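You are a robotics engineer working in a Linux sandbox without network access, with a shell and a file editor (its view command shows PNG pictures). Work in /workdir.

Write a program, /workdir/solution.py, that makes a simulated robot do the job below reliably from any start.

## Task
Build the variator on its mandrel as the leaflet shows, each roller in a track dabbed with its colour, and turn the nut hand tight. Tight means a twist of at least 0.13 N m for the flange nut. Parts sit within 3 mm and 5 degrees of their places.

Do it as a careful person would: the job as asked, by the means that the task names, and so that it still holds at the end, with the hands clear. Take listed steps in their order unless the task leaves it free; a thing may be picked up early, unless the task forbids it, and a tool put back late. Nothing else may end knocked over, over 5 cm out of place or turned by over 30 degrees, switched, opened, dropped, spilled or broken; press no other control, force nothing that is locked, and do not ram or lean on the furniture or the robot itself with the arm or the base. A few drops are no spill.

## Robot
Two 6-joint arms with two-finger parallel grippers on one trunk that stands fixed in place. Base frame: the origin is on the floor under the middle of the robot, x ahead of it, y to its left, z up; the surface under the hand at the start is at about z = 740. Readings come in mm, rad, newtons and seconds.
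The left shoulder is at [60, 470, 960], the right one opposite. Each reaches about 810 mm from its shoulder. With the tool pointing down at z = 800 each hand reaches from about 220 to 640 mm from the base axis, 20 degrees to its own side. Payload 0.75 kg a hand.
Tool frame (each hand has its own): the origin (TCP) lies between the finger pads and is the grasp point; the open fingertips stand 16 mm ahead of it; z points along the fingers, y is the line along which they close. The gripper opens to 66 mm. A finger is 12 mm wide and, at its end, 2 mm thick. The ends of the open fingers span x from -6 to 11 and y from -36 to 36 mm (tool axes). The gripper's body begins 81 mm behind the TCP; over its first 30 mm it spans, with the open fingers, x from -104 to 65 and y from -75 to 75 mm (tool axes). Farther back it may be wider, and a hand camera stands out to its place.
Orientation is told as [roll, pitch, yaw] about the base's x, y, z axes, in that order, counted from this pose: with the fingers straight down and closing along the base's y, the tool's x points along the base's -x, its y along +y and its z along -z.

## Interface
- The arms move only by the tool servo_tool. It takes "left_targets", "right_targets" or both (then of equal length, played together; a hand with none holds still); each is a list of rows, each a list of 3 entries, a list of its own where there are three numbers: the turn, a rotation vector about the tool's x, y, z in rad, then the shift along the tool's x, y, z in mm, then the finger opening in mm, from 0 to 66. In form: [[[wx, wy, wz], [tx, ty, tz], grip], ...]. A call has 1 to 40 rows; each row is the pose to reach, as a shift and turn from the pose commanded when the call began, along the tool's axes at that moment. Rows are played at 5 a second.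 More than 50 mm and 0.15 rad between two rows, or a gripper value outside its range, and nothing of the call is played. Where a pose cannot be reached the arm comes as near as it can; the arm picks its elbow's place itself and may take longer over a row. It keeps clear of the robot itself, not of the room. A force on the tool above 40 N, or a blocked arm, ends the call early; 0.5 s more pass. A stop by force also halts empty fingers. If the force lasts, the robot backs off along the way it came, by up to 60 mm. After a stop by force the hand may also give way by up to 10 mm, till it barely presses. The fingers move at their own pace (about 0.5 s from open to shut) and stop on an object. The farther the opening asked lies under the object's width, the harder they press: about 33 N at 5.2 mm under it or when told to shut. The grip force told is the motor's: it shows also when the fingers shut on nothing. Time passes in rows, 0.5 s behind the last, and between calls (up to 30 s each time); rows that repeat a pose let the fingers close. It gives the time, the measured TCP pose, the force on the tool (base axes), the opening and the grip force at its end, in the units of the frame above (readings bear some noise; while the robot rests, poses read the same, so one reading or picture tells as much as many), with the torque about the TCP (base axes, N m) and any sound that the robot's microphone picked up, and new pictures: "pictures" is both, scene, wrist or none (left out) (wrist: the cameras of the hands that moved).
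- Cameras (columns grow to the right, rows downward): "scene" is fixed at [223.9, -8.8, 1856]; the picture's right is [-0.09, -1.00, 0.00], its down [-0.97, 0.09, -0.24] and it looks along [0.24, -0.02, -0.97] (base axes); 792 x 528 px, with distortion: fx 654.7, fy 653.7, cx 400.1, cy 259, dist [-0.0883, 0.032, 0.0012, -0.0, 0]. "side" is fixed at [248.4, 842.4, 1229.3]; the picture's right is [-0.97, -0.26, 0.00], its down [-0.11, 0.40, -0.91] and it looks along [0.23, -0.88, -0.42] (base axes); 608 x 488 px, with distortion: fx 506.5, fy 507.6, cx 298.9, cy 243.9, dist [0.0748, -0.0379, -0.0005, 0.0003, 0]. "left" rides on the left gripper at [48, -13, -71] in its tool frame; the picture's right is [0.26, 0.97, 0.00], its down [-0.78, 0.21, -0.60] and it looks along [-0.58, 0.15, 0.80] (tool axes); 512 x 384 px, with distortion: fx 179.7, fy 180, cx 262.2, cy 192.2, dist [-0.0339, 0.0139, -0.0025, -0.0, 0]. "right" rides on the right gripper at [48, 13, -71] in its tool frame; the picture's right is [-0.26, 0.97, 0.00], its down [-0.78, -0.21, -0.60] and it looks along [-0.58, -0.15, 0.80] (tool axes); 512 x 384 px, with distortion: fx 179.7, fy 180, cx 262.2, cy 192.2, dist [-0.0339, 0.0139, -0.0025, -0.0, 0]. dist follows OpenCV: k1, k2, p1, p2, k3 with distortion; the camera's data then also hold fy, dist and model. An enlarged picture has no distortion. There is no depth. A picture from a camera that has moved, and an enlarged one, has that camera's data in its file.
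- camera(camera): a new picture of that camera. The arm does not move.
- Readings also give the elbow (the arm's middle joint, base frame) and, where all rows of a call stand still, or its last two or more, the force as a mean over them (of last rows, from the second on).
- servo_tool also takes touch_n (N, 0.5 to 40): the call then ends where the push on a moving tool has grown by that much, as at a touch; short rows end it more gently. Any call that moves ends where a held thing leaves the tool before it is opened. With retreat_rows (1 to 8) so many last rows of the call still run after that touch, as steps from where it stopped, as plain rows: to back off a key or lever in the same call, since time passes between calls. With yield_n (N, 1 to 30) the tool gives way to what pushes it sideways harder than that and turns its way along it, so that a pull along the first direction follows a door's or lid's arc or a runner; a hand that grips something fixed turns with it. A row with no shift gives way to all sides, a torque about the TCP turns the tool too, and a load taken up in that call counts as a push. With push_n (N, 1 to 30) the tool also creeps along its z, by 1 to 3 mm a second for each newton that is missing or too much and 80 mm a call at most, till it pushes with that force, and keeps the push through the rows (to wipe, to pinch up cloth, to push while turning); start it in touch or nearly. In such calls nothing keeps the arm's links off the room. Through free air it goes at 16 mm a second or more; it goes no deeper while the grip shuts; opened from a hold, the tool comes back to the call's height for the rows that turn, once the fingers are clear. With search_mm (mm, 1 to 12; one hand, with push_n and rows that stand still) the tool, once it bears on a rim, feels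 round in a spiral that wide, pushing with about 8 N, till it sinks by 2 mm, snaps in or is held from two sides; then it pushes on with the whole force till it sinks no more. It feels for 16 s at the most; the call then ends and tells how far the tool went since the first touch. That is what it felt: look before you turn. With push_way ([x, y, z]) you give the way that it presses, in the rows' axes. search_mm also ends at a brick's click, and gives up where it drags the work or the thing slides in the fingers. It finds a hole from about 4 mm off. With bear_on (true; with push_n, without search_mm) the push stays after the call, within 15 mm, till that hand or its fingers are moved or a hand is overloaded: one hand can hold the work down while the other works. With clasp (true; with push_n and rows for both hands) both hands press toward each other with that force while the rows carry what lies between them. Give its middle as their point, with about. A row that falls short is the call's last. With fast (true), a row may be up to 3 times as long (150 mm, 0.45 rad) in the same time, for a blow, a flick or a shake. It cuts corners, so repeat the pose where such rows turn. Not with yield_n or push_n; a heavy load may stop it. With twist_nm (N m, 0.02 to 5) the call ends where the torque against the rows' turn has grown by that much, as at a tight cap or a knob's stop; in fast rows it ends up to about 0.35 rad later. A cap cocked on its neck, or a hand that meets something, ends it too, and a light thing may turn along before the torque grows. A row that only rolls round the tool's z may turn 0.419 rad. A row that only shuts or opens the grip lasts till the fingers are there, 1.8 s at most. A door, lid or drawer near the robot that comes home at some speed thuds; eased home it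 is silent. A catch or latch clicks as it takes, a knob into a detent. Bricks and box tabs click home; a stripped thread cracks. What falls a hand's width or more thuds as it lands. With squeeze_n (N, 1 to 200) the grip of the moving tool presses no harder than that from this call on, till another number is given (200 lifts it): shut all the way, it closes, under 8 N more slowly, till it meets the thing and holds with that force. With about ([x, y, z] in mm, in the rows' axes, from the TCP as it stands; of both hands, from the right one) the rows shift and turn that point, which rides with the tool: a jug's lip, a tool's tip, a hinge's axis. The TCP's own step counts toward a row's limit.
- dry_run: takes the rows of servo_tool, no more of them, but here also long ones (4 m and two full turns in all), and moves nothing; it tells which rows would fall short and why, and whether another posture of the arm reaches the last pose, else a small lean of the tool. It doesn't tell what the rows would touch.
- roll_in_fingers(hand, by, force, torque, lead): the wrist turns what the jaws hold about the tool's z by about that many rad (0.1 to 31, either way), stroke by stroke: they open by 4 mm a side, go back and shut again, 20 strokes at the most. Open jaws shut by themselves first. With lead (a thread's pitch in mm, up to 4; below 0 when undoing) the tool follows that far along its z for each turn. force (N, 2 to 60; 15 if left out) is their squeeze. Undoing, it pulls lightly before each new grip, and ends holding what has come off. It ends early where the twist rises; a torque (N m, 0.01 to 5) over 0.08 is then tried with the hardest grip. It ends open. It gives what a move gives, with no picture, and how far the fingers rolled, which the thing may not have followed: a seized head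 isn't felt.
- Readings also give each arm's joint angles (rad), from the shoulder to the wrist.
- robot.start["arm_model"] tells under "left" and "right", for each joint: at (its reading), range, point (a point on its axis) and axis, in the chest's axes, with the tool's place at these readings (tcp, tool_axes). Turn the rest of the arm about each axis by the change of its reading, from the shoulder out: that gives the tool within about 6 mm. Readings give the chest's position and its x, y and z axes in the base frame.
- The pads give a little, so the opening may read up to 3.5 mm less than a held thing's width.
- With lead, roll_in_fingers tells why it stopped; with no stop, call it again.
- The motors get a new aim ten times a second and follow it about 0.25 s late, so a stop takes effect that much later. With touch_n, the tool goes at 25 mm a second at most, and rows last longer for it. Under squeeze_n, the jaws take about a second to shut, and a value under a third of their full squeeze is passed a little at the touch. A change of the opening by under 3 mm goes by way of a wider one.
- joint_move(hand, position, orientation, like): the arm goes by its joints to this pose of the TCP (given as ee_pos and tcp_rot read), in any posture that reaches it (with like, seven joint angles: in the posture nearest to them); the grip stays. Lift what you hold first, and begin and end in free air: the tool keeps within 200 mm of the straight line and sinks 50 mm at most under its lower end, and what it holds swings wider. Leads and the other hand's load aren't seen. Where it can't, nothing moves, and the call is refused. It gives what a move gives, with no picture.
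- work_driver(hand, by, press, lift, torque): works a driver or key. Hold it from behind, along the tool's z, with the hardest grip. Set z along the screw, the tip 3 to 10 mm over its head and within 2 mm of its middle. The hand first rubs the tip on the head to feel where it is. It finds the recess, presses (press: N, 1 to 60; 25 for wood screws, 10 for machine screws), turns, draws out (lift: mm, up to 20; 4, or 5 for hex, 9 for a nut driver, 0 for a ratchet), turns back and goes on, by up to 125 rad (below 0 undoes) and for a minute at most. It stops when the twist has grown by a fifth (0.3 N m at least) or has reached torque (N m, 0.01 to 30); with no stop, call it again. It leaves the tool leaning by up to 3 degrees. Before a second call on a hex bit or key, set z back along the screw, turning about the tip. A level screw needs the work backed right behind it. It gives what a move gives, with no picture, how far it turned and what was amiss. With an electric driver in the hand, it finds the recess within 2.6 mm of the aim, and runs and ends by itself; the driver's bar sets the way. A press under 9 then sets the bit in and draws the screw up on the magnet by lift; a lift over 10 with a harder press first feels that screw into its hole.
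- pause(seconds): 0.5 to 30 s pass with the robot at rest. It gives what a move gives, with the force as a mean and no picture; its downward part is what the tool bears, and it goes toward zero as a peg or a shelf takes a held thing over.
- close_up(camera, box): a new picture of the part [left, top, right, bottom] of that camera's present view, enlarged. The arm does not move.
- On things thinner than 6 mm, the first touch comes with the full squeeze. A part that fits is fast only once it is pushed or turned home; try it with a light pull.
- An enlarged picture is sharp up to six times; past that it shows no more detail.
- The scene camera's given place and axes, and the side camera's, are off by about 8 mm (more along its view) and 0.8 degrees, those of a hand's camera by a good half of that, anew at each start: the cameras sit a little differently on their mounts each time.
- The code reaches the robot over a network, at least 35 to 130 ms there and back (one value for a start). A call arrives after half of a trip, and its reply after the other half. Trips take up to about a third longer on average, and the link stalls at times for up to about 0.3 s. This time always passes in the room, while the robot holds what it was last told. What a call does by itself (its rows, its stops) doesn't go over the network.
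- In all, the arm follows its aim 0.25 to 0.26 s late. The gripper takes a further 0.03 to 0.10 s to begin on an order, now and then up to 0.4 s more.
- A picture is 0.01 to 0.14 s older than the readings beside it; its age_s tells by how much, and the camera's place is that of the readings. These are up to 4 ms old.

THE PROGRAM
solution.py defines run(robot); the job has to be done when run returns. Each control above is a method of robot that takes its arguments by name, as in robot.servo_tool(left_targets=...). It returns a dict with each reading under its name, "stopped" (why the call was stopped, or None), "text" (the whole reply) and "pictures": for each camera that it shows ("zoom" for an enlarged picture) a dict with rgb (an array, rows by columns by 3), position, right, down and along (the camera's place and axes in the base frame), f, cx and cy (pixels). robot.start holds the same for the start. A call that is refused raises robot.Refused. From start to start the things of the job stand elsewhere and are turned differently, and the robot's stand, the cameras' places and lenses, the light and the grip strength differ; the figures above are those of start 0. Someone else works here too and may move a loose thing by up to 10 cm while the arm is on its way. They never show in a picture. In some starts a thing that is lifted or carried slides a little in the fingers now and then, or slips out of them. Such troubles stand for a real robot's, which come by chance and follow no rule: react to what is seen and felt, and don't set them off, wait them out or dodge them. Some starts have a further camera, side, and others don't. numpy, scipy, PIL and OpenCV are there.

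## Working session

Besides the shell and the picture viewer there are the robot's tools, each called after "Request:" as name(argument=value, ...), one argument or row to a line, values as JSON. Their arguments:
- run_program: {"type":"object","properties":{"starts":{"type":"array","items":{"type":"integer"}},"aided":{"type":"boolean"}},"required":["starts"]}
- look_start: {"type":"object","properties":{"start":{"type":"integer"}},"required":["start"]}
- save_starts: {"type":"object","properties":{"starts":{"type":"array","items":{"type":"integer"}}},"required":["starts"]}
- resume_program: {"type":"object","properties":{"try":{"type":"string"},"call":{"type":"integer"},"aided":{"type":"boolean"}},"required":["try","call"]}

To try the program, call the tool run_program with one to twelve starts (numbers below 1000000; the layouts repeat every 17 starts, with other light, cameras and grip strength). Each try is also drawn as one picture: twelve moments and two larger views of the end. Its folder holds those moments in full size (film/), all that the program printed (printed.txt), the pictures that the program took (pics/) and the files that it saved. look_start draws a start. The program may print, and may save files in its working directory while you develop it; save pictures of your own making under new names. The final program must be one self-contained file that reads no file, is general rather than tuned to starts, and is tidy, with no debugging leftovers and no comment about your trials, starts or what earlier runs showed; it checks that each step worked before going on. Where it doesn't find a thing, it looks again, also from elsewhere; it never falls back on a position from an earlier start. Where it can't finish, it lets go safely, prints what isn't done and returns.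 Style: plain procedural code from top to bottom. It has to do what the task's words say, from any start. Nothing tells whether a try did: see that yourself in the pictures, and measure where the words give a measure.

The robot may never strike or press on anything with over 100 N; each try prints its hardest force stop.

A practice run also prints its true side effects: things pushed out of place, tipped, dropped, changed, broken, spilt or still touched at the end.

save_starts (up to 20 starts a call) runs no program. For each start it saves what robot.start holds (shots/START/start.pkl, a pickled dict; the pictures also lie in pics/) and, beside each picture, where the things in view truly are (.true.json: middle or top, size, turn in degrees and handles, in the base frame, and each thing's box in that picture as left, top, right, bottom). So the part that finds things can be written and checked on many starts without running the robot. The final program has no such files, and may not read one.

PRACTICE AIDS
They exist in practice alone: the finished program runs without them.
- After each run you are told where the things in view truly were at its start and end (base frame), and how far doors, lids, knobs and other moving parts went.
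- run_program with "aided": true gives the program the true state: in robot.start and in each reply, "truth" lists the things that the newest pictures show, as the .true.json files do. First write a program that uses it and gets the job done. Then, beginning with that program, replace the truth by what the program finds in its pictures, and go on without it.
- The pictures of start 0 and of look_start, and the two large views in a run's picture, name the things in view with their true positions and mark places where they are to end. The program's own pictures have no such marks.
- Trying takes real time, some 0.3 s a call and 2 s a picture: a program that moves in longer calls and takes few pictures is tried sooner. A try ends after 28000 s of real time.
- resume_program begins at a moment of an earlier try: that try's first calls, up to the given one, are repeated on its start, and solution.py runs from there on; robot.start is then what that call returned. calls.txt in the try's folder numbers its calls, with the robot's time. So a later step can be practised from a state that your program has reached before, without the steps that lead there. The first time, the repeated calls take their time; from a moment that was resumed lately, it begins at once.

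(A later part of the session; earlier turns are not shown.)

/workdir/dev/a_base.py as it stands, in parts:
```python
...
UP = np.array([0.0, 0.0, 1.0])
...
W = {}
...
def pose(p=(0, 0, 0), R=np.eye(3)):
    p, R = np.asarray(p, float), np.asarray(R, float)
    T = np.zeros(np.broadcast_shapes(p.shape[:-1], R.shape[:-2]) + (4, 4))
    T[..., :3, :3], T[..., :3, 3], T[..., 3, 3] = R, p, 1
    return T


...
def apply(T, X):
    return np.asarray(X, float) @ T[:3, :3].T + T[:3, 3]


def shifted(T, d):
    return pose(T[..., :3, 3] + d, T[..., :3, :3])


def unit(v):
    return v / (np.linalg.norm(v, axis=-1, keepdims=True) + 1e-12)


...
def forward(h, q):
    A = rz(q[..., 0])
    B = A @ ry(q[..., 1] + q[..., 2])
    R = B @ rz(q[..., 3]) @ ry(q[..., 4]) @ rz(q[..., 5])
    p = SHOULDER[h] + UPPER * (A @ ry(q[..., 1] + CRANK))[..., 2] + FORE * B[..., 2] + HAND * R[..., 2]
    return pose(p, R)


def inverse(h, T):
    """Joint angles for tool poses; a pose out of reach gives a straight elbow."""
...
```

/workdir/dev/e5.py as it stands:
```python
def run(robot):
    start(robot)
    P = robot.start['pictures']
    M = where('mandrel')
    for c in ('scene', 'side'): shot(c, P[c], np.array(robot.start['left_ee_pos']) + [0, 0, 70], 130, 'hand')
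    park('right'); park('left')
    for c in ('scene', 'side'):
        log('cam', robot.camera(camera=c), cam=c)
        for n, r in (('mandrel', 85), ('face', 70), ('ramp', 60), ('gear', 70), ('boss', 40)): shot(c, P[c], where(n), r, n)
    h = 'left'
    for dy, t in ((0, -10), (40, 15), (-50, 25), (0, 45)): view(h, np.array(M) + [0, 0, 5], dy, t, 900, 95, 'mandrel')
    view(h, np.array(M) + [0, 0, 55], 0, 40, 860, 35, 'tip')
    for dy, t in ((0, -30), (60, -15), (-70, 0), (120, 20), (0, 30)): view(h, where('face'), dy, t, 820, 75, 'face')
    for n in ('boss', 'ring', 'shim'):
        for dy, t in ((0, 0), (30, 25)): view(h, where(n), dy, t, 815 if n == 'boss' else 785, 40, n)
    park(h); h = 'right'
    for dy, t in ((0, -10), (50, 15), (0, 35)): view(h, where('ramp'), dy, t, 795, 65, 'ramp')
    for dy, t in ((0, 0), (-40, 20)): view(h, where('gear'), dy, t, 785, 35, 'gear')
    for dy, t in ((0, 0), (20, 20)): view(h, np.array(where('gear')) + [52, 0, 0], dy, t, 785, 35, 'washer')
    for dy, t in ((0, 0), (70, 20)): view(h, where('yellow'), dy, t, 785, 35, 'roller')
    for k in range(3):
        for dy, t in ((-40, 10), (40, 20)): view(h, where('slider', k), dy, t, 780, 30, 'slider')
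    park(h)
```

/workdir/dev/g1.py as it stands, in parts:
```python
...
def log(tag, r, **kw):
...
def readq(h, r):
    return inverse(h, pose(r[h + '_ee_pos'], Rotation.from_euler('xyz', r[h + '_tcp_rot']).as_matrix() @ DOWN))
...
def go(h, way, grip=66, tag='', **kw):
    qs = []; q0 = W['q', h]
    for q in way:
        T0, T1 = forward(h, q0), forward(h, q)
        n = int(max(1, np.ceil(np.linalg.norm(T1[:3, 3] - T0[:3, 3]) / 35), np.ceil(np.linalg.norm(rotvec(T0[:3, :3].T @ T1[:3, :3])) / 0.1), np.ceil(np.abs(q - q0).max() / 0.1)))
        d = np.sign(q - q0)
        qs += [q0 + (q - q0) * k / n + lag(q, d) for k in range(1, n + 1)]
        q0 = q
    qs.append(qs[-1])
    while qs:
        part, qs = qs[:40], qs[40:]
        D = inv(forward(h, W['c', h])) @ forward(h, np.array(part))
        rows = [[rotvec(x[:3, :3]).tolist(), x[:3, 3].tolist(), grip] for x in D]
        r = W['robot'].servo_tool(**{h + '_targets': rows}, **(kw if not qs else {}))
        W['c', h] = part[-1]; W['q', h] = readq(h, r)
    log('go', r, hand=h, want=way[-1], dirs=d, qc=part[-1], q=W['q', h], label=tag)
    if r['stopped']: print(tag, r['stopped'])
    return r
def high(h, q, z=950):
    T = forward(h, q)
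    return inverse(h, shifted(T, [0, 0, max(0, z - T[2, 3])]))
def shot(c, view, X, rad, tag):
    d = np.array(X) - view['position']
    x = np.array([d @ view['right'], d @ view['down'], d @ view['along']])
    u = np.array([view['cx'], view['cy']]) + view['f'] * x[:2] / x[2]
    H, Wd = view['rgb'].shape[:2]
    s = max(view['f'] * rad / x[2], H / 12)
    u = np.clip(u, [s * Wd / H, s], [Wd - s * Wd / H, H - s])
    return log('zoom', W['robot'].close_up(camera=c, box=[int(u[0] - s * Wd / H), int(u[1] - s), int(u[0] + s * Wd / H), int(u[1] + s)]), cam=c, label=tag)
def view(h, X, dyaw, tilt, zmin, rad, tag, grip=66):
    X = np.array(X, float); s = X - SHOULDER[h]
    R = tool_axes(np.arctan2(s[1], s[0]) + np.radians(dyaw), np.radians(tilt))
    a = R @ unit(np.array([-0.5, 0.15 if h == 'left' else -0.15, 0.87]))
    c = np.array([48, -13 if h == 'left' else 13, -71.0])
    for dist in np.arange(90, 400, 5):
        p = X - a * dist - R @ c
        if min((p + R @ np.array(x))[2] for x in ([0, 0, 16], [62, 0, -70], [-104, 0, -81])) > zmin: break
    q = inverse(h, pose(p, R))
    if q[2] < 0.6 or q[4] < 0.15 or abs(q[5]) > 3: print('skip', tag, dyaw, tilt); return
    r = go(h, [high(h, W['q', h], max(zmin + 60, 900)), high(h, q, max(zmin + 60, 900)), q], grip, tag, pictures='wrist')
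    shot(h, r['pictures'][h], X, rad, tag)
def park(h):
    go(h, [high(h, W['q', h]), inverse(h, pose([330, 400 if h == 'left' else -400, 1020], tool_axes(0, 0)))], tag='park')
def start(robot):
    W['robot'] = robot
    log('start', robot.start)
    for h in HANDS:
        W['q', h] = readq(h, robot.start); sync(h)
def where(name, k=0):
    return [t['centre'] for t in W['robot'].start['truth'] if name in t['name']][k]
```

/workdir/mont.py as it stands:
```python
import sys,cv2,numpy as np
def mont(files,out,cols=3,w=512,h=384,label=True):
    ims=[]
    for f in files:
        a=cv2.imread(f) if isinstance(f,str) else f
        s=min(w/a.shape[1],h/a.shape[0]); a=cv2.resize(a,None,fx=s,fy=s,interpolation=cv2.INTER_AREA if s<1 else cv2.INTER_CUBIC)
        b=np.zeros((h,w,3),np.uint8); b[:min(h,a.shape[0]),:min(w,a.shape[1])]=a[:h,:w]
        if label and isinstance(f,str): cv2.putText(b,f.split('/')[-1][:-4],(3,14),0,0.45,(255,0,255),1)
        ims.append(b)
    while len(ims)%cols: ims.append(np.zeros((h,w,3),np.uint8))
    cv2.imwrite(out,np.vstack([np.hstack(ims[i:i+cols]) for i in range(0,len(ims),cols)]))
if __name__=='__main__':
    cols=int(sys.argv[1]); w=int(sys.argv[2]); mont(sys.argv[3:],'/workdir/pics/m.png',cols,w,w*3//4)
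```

View /workdir/pics/m.png

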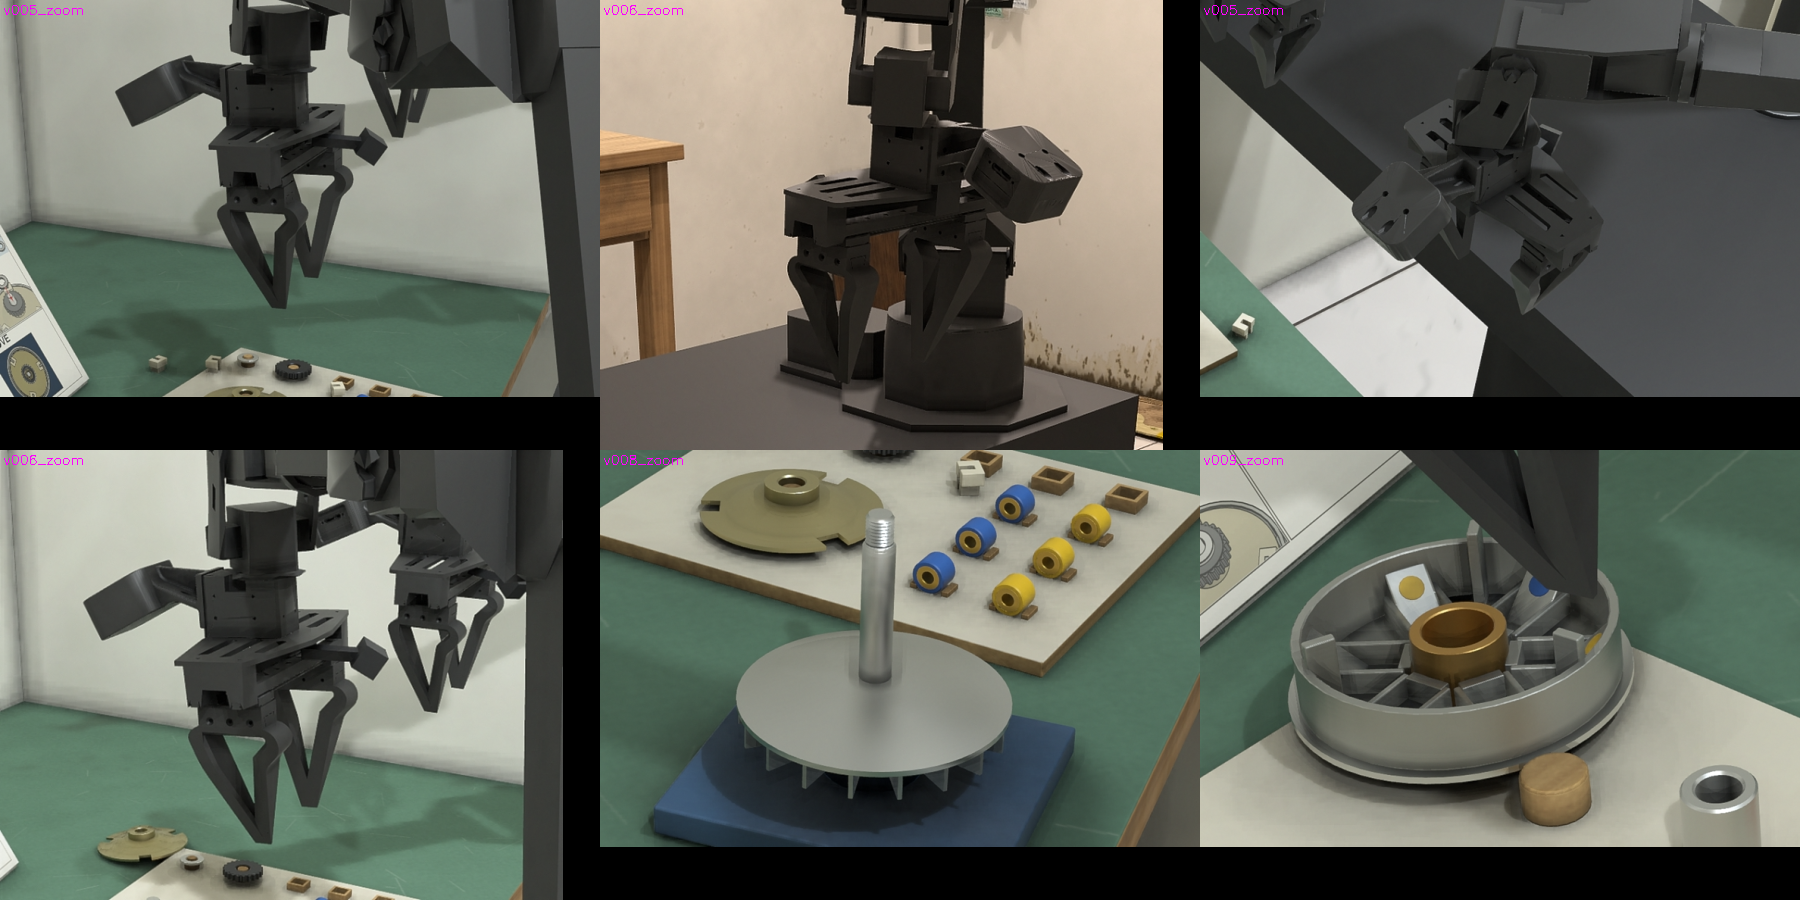

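```bash
cd /workdir
python3 - <<'E'
s=open('dev/g1.py').read()
s=s.replace('''def high(h, q, z=950):
    T = forward(h, q)
    return inverse(h, shifted(T, [0, 0, max(0, z - T[2, 3])]))''','''HP = np.array([[x * a, y * b, z] for a in (-1, 0, 1) for b in (-1, -0.6, 0, 0.6, 1) for x, y, z in ((9, 36, 16), (15, 42, -5), (22, 48, -25), (30, 58, -50), (30, 75, -81))] + [[x, y, z] for x in (40, 65) for y in (-25, 25) for z in (-57, -85)] + [[x, y, z] for x in (-70, -120) for y in (-25, 25) for z in (-100, -140)], float)
def high(h, q, z=905):
    T = forward(h, q)
    return inverse(h, shifted(T, [0, 0, max(0, z - apply(T, HP)[:, 2].min())]))''')
s=s.replace("W['c', h] = part[-1]; W['q', h] = readq(h, r)\n","W['c', h] = part[-1]; W['q', h] = readq(h, r)\n        if r['stopped']: W['c', h] = W['q', h]; break\n")
s=s.replace('''        if min((p + R @ np.array(x))[2] for x in ([0, 0, 16], [62, 0, -70], [-104, 0, -81])) > zmin: break
''','''        Y = apply(pose(p, R), HP); r = np.hypot(*(Y[:, :2] - where('mandrel')[:2]).T); rf = np.hypot(*(Y[:, :2] - where('face')[:2]).T)
        if Y[:, 2].min() > zmin and not np.any((r < 35) & (Y[:, 2] < 900) | (r < 105) & (Y[:, 2] < 825) | (rf < 80) & (Y[:, 2] < 820)): break
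''')
s=s.replace("high(h, W['q', h], max(zmin + 60, 900)), high(h, q, max(zmin + 60, 900)), q]","high(h, W['q', h]), high(h, q), q]")
s=s.replace("s = max(view['f'] * rad / x[2], H / 12)","s = np.clip(view['f'] * rad / x[2], H / 12, H / 2 - 2)")
s=s.replace("if q[2] < 0.6 or","if q[2] < 0.5 or")
open('dev/g1.py','w').write(s)
s=open('dev/e5.py').read()
s=s.replace("""    for c in ('scene', 'side'): shot(c, P[c], np.array(robot.start['left_ee_pos']) + [0, 0, 70], 130, 'hand')
    park('right'); park('left')
""","""    park('left')
    if where('mandrel')[0] < 400:
        p = np.array([400, -180, 960.]); d = unit(P['side']['position'] - p - [0, 0, 60]); z = unit(-UP + d * d[2])
        for R, g in ((np.stack([np.cross(-d, z), -d, z], 1), 66), (np.stack([-d, np.cross(z, -d), z], 1), 66), (np.stack([-d, np.cross(z, -d), z], 1), 20)):
            go('right', [inverse('right', pose(p, R))], g)
            shot('side', P['side'], p - 70 * z, 115, 'hand'); shot('side', P['side'], p - 15 * z, 30, 'hand')
    park('right')
""")
s=s.replace("""    for dy, t in ((0, -10), (40, 15), (-50, 25), (0, 45)): view(h, np.array(M) + [0, 0, 5], dy, t, 900, 95, 'mandrel')
    view(h, np.array(M) + [0, 0, 55], 0, 40, 860, 35, 'tip')
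""","""    for dy, t in ((0, 5), (0, 30)): view(h, np.array(M) + [0, 0, 5], dy, t, 800, 95, 'mandrel')
    view(h, np.array(M) + [0, 0, -25], 0, 45, 765, 95, 'mandrel')
    view(h, np.array(M) + [0, 0, 55], 0, 40, 860, 35, 'tip')
""")
s=s.replace("((0, -30), (60, -15), (-70, 0), (120, 20), (0, 30)): view(h, where('face'), dy, t, 820,","((0, 0), (150, 25), (-70, 10), (60, 20), (0, 30), (-20, 50)): view(h, where('face'), dy, t, 765,")
s=s.replace("    park(h); h = 'right'","""    if where('mandrel')[0] < 400:
        for dy, t in ((0, 0), (30, 25), (0, 45)): view(h, [508, 367, 755], dy, t, 775, 40, 'nut')
    park(h); h = 'right'""")
open('dev/e5.py','w').write(s)
E
python3 - <<'E'
import pickle,numpy as np
d=pickle.load(open('/workdir/shots/13/start.pkl','rb'))['pictures']['scene']
x=np.array([(197-d['cx'])/d['f'],(412-d['cy'])/d['fy'],1]); v=x[0]*d['right']+x[1]*d['down']+d['along']; print(d['position']+v*(755-d['position'][2])/v[2])
E
```

```text
[521.94112245 326.20725132 755.        ]
```

```bash
cd /workdir; sed -i 's/\[508, 367, 755\]/[522, 326, 755]/' dev/e5.py; cat dev/a_base.py dev/g1.py dev/e5.py > solution.py
```

```text
(no output)
```

Request:
run_program(
  starts=[13,11],
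  aided=true,
)

```text
start 13: the program crashed; ended at 149 s after 77 calls; force stops 0; side effects: none; picture: runs/009_start13/film.png
truly, at the start (base frame, mm): variator mandrel middle [358.0, 22.0, 809.0], turned 1.0 degrees; copper shim middle [381.0, 330.0, 758.0], turned -101.0 degrees; pulley boss middle [413.0, 234.0, 772.0], turned 172.0 degrees; red restrictor ring middle [353.0, 193.0, 759.0], turned -101.0 degrees; sliding pulley face middle [550.0, 175.0, 771.0], turned 56.0 degrees; yellow roller middle [347.0, -152.0, 758.0], turned 172.0 degrees; blue roller middle [391.0, -158.0, 758.0], turned 172.0 degrees; yellow roller middle [340.0, -199.0, 758.0], turned 172.0 degrees; blue roller middle [384.0, -206.0, 758.0], turned 172.0 degrees; yellow roller middle [333.0, -247.0, 758.0], turned 172.0 degrees; blue roller middle [377.0, -253.0, 758.0], turned 172.0 degrees; ramp plate middle [488.0, -201.0, 764.0], turned -98.0 degrees; nylon slider middle [631.0, -281.0, 747.0], turned -13.0 degrees; nylon slider middle [411.0, -277.0, 756.0], turned 29.0 degrees; nylon slider middle [564.0, -288.0, 756.0], turned -177.0 degrees; starter gear middle [475.0, -310.0, 758.0], turned -98.0 degrees
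truly, at the end (base frame, mm): variator mandrel middle [358.0, 22.0, 809.0], turned 1.0 degrees; copper shim middle [381.0, 330.0, 758.0], turned -101.0 degrees; pulley boss middle [413.0, 234.0, 772.0], turned 172.0 degrees; red restrictor ring middle [353.0, 193.0, 759.0], turned -101.0 degrees; sliding pulley face middle [550.0, 175.0, 771.0], turned 56.0 degrees; yellow roller middle [347.0, -152.0, 758.0], turned 172.0 degrees; blue roller middle [391.0, -158.0, 758.0], turned 172.0 degrees; yellow roller middle [340.0, -199.0, 758.0], turned 172.0 degrees; blue roller middle [384.0, -206.0, 758.0], turned 172.0 degrees; yellow roller middle [333.0, -247.0, 758.0], turned 172.0 degrees; blue roller middle [377.0, -253.0, 758.0], turned 172.0 degrees; ramp plate middle [488.0, -201.0, 764.0], turned -98.0 degrees; nylon slider middle [631.0, -281.0, 747.0], turned -13.0 degrees; nylon slider middle [411.0, -277.0, 756.0], turned 29.0 degrees; nylon slider middle [564.0, -288.0, 756.0], turned -177.0 degrees; starter gear middle [475.0, -310.0, 758.0], turned -98.0 degrees
skip mandrel 0 45
skip face 150 25
skip nut 0 45
skip ramp 0 35
Traceback (most recent call last):
  File "solution.py", line 191, in run
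    for dy, t in ((-40, 10), (40, 20)): view(h, where('slider', k), dy, t, 780, 30, 'slider')
                                        ~~~~^^^^^^^^^^^^^^^^^^^^^^^^^^^^^^^^^^^^^^^^^^^^^^^^^
  File "solution.py", line 151, in view
    r = go(h, [high(h, W['q', h]), high(h, q), q], grip, tag, pictures='wrist')
  File "solution.py", line 122, in go
    r = W['robot'].servo_tool(**{h + '_targets': rows}, **(kw if not qs else {}))
Refused: row 1 steps farther than a row can; nothing moved

start 11: the program crashed; ended at 109 s after 56 calls; force stops 0; side effects: none; picture: runs/009_start11/film.png
truly, at the start (base frame, mm): variator mandrel middle [466.0, 61.0, 809.0], turned -17.0 degrees; copper shim middle [432.0, 393.0, 758.0], turned -97.0 degrees; pulley boss middle [340.0, 331.0, 763.0], turned 107.0 degrees; red restrictor ring middle [415.0, 254.0, 759.0], turned -97.0 degrees; sliding pulley face middle [615.0, 313.0, 771.0], turned 6.0 degrees; yellow roller middle [398.0, -118.0, 758.0], turned 180.0 degrees; blue roller middle [443.0, -118.0, 758.0], turned 180.0 degrees; yellow roller middle [398.0, -166.0, 758.0], turned 180.0 degrees; blue roller middle [443.0, -166.0, 758.0], turned 180.0 degrees; yellow roller middle [398.0, -214.0, 758.0], turned 180.0 degrees; blue roller middle [443.0, -214.0, 758.0], turned 180.0 degrees; ramp plate middle [691.0, -292.0, 754.0], turned -115.0 degrees; nylon slider middle [342.0, -99.0, 747.0], turned 114.0 degrees; nylon slider middle [616.0, -62.0, 749.0], turned -45.0 degrees; nylon slider middle [434.0, -66.0, 746.0], turned -104.0 degrees; starter gear middle [548.0, -256.0, 758.0], turned -90.0 degrees
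truly, at the end (base frame, mm): variator mandrel middle [466.0, 61.0, 809.0], turned -17.0 degrees; copper shim middle [432.0, 393.0, 758.0], turned -97.0 degrees; pulley boss middle [340.0, 331.0, 763.0], turned 107.0 degrees; red restrictor ring middle [415.0, 254.0, 759.0], turned -97.0 degrees; sliding pulley face middle [615.0, 313.0, 771.0], turned 6.0 degrees; yellow roller middle [398.0, -118.0, 758.0], turned 180.0 degrees; blue roller middle [443.0, -118.0, 758.0], turned 180.0 degrees; yellow roller middle [398.0, -166.0, 758.0], turned 180.0 degrees; blue roller middle [443.0, -166.0, 758.0], turned 180.0 degrees; yellow roller middle [398.0, -214.0, 758.0], turned 180.0 degrees; blue roller middle [443.0, -214.0, 758.0], turned 180.0 degrees; ramp plate middle [691.0, -292.0, 754.0], turned -115.0 degrees; nylon slider middle [342.0, -99.0, 747.0], turned 114.0 degrees; nylon slider middle [616.0, -62.0, 749.0], turned -45.0 degrees; nylon slider middle [434.0, -66.0, 746.0], turned -104.0 degrees; starter gear middle [548.0, -256.0, 758.0], turned -90.0 degrees
skip mandrel 0 45
skip face 150 25
skip ramp 0 -10
Traceback (most recent call last):
  File "solution.py", line 188, in run
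    for dy, t in ((0, 0), (20, 20)): view(h, np.array(where('gear')) + [52, 0, 0], dy, t, 785, 35, 'washer')
                                     ~~~~^^^^^^^^^^^^^^^^^^^^^^^^^^^^^^^^^^^^^^^^^^^^^^^^^^^^^^^^^^^^^^^^^^^
  File "solution.py", line 151, in view
    r = go(h, [high(h, W['q', h]), high(h, q), q], grip, tag, pictures='wrist')
  File "solution.py", line 122, in go
    r = W['robot'].servo_tool(**{h + '_targets': rows}, **(kw if not qs else {}))
Refused: row 1 steps farther than a row can; nothing moved
```

```bash
cd /workdir; cat > lg.py <<'E'
import pickle,glob,sys
def load_log(d):
    f = open(d + '/log.pkl', 'rb'); L = []
    while True:
        try: L.append(pickle.load(f))
        except EOFError: return L
if __name__=='__main__':
    print(' '.join(f"{f[1:4]}:{d.get('label',c)}" for d in load_log(sys.argv[1]) for c,f in d['files'].items() if c=='zoom'))
E
for d in runs/009*; do python3 lg.py $d; done
```

```text
006:mandrel 007:face 008:ramp 009:gear 010:boss 012:mandrel 013:face 014:ramp 015:gear 016:boss 018:mandrel 020:mandrel 022:tip 024:face 026:face 028:face 030:face 032:face 034:boss 036:boss 038:ring 040:ring 042:shim 044:shim 046:ramp 048:ramp 050:gear 052:gear 054:washer
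005:hand 006:hand 007:hand 008:hand 009:hand 010:hand 012:mandrel 013:face 014:ramp 015:gear 016:boss 018:mandrel 019:face 020:ramp 021:gear 022:boss 024:mandrel 026:mandrel 028:tip 030:face 032:face 034:face 036:face 038:face 040:boss 042:boss 044:ring 046:ring 048:shim 050:shim 052:nut 054:nut 056:ramp 058:ramp 060:gear 062:gear 064:washer 066:washer 068:roller 070:roller 072:slider
```

```bash
cd /workdir/runs/009_start13; python3 /workdir/mont.py 3 608 v005* v007* v009* v006* v008* v010*; cd /workdir; python3 - <<'E'
from lg import *
import numpy as np
L=load_log('runs/009_start13')
for d in L[:14]:
    if d['tag']=='zoom': p=d['pictures']['zoom']; print(d['files'],p['f'],p['f']/np.linalg.norm(p['position']-[400,-180,1000]))
E
```

```text
{'zoom': 'v005_zoom.png'} 1552.3 2.1209068346587148
{'zoom': 'v006_zoom.png'} 2899.0 3.9609024761164817
{'zoom': 'v007_zoom.png'} 1552.3 2.1209068346587148
{'zoom': 'v008_zoom.png'} 2899.0 3.9609024761164817
{'zoom': 'v009_zoom.png'} 1552.3 2.1209068346587148
{'zoom': 'v010_zoom.png'} 2899.0 3.9609024761164817
{'zoom': 'v012_zoom.png'} 2765.9 2.6964107517794997
```

View /workdir/pics/m.png

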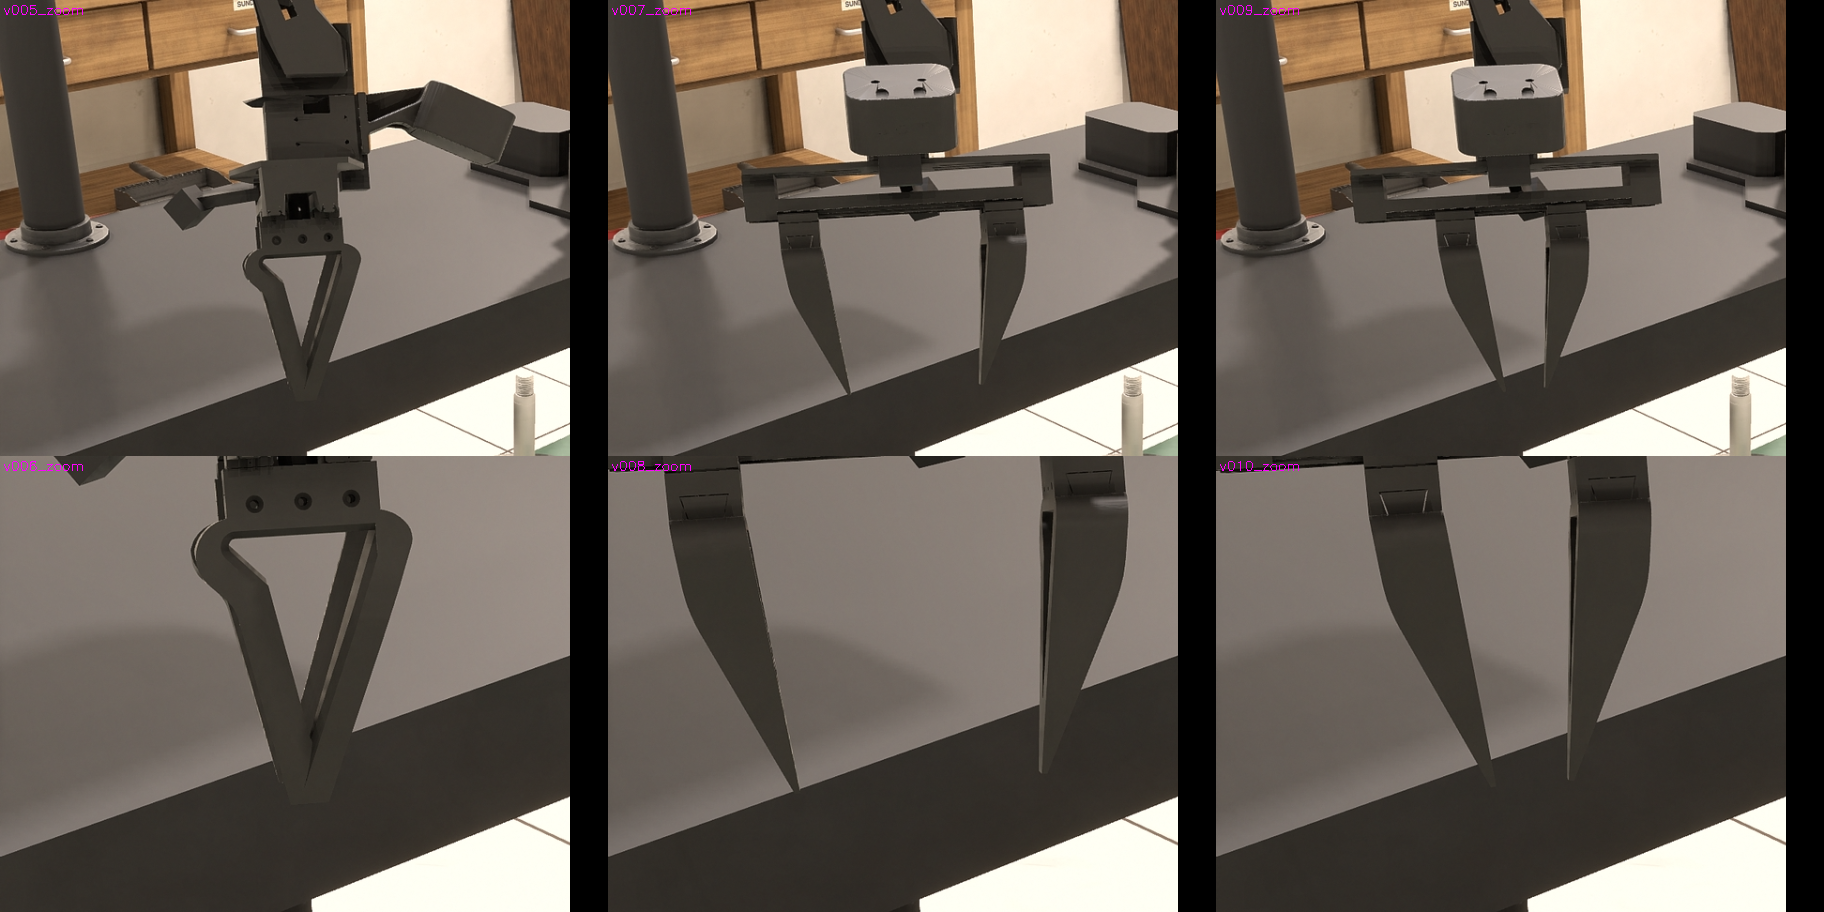

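```bash
cd /workdir
cd runs/009_start13; python3 /workdir/mont.py 3 600 v024* v026* v028* v030* v032* v034* v036* v038* v019*
```

```text
(no output)
```

View /workdir/pics/m.png

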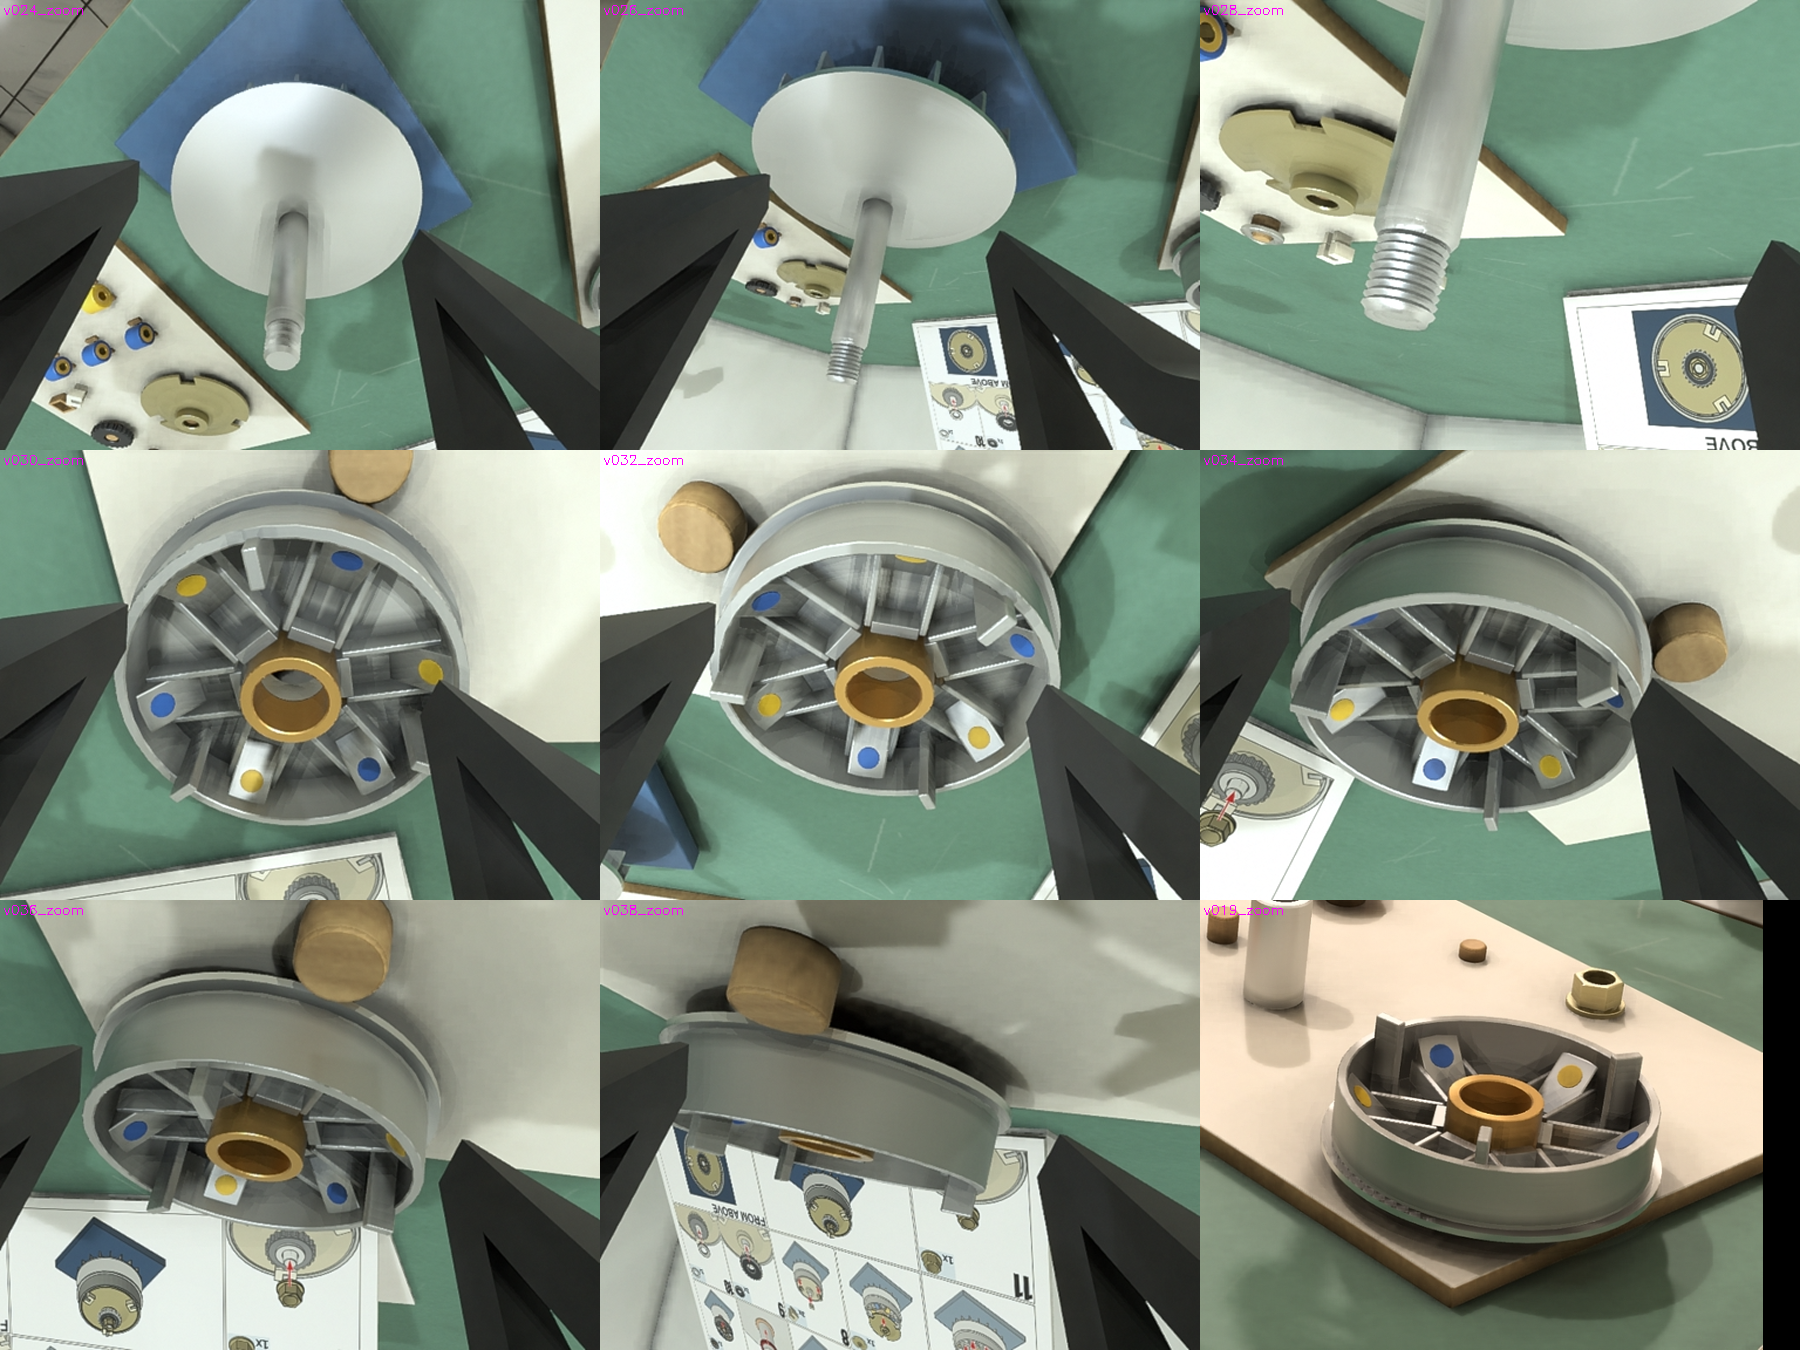

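```bash
cd /workdir/runs/009_start13; python3 /workdir/mont.py 4 460 v040* v042* v044* v046* v048* v050* v052* v054* v056* v058* v060* v062* v064* v066* v068* v070* v072* ../009_start11/v048* v020* v021*
```

```text
(no output)
```

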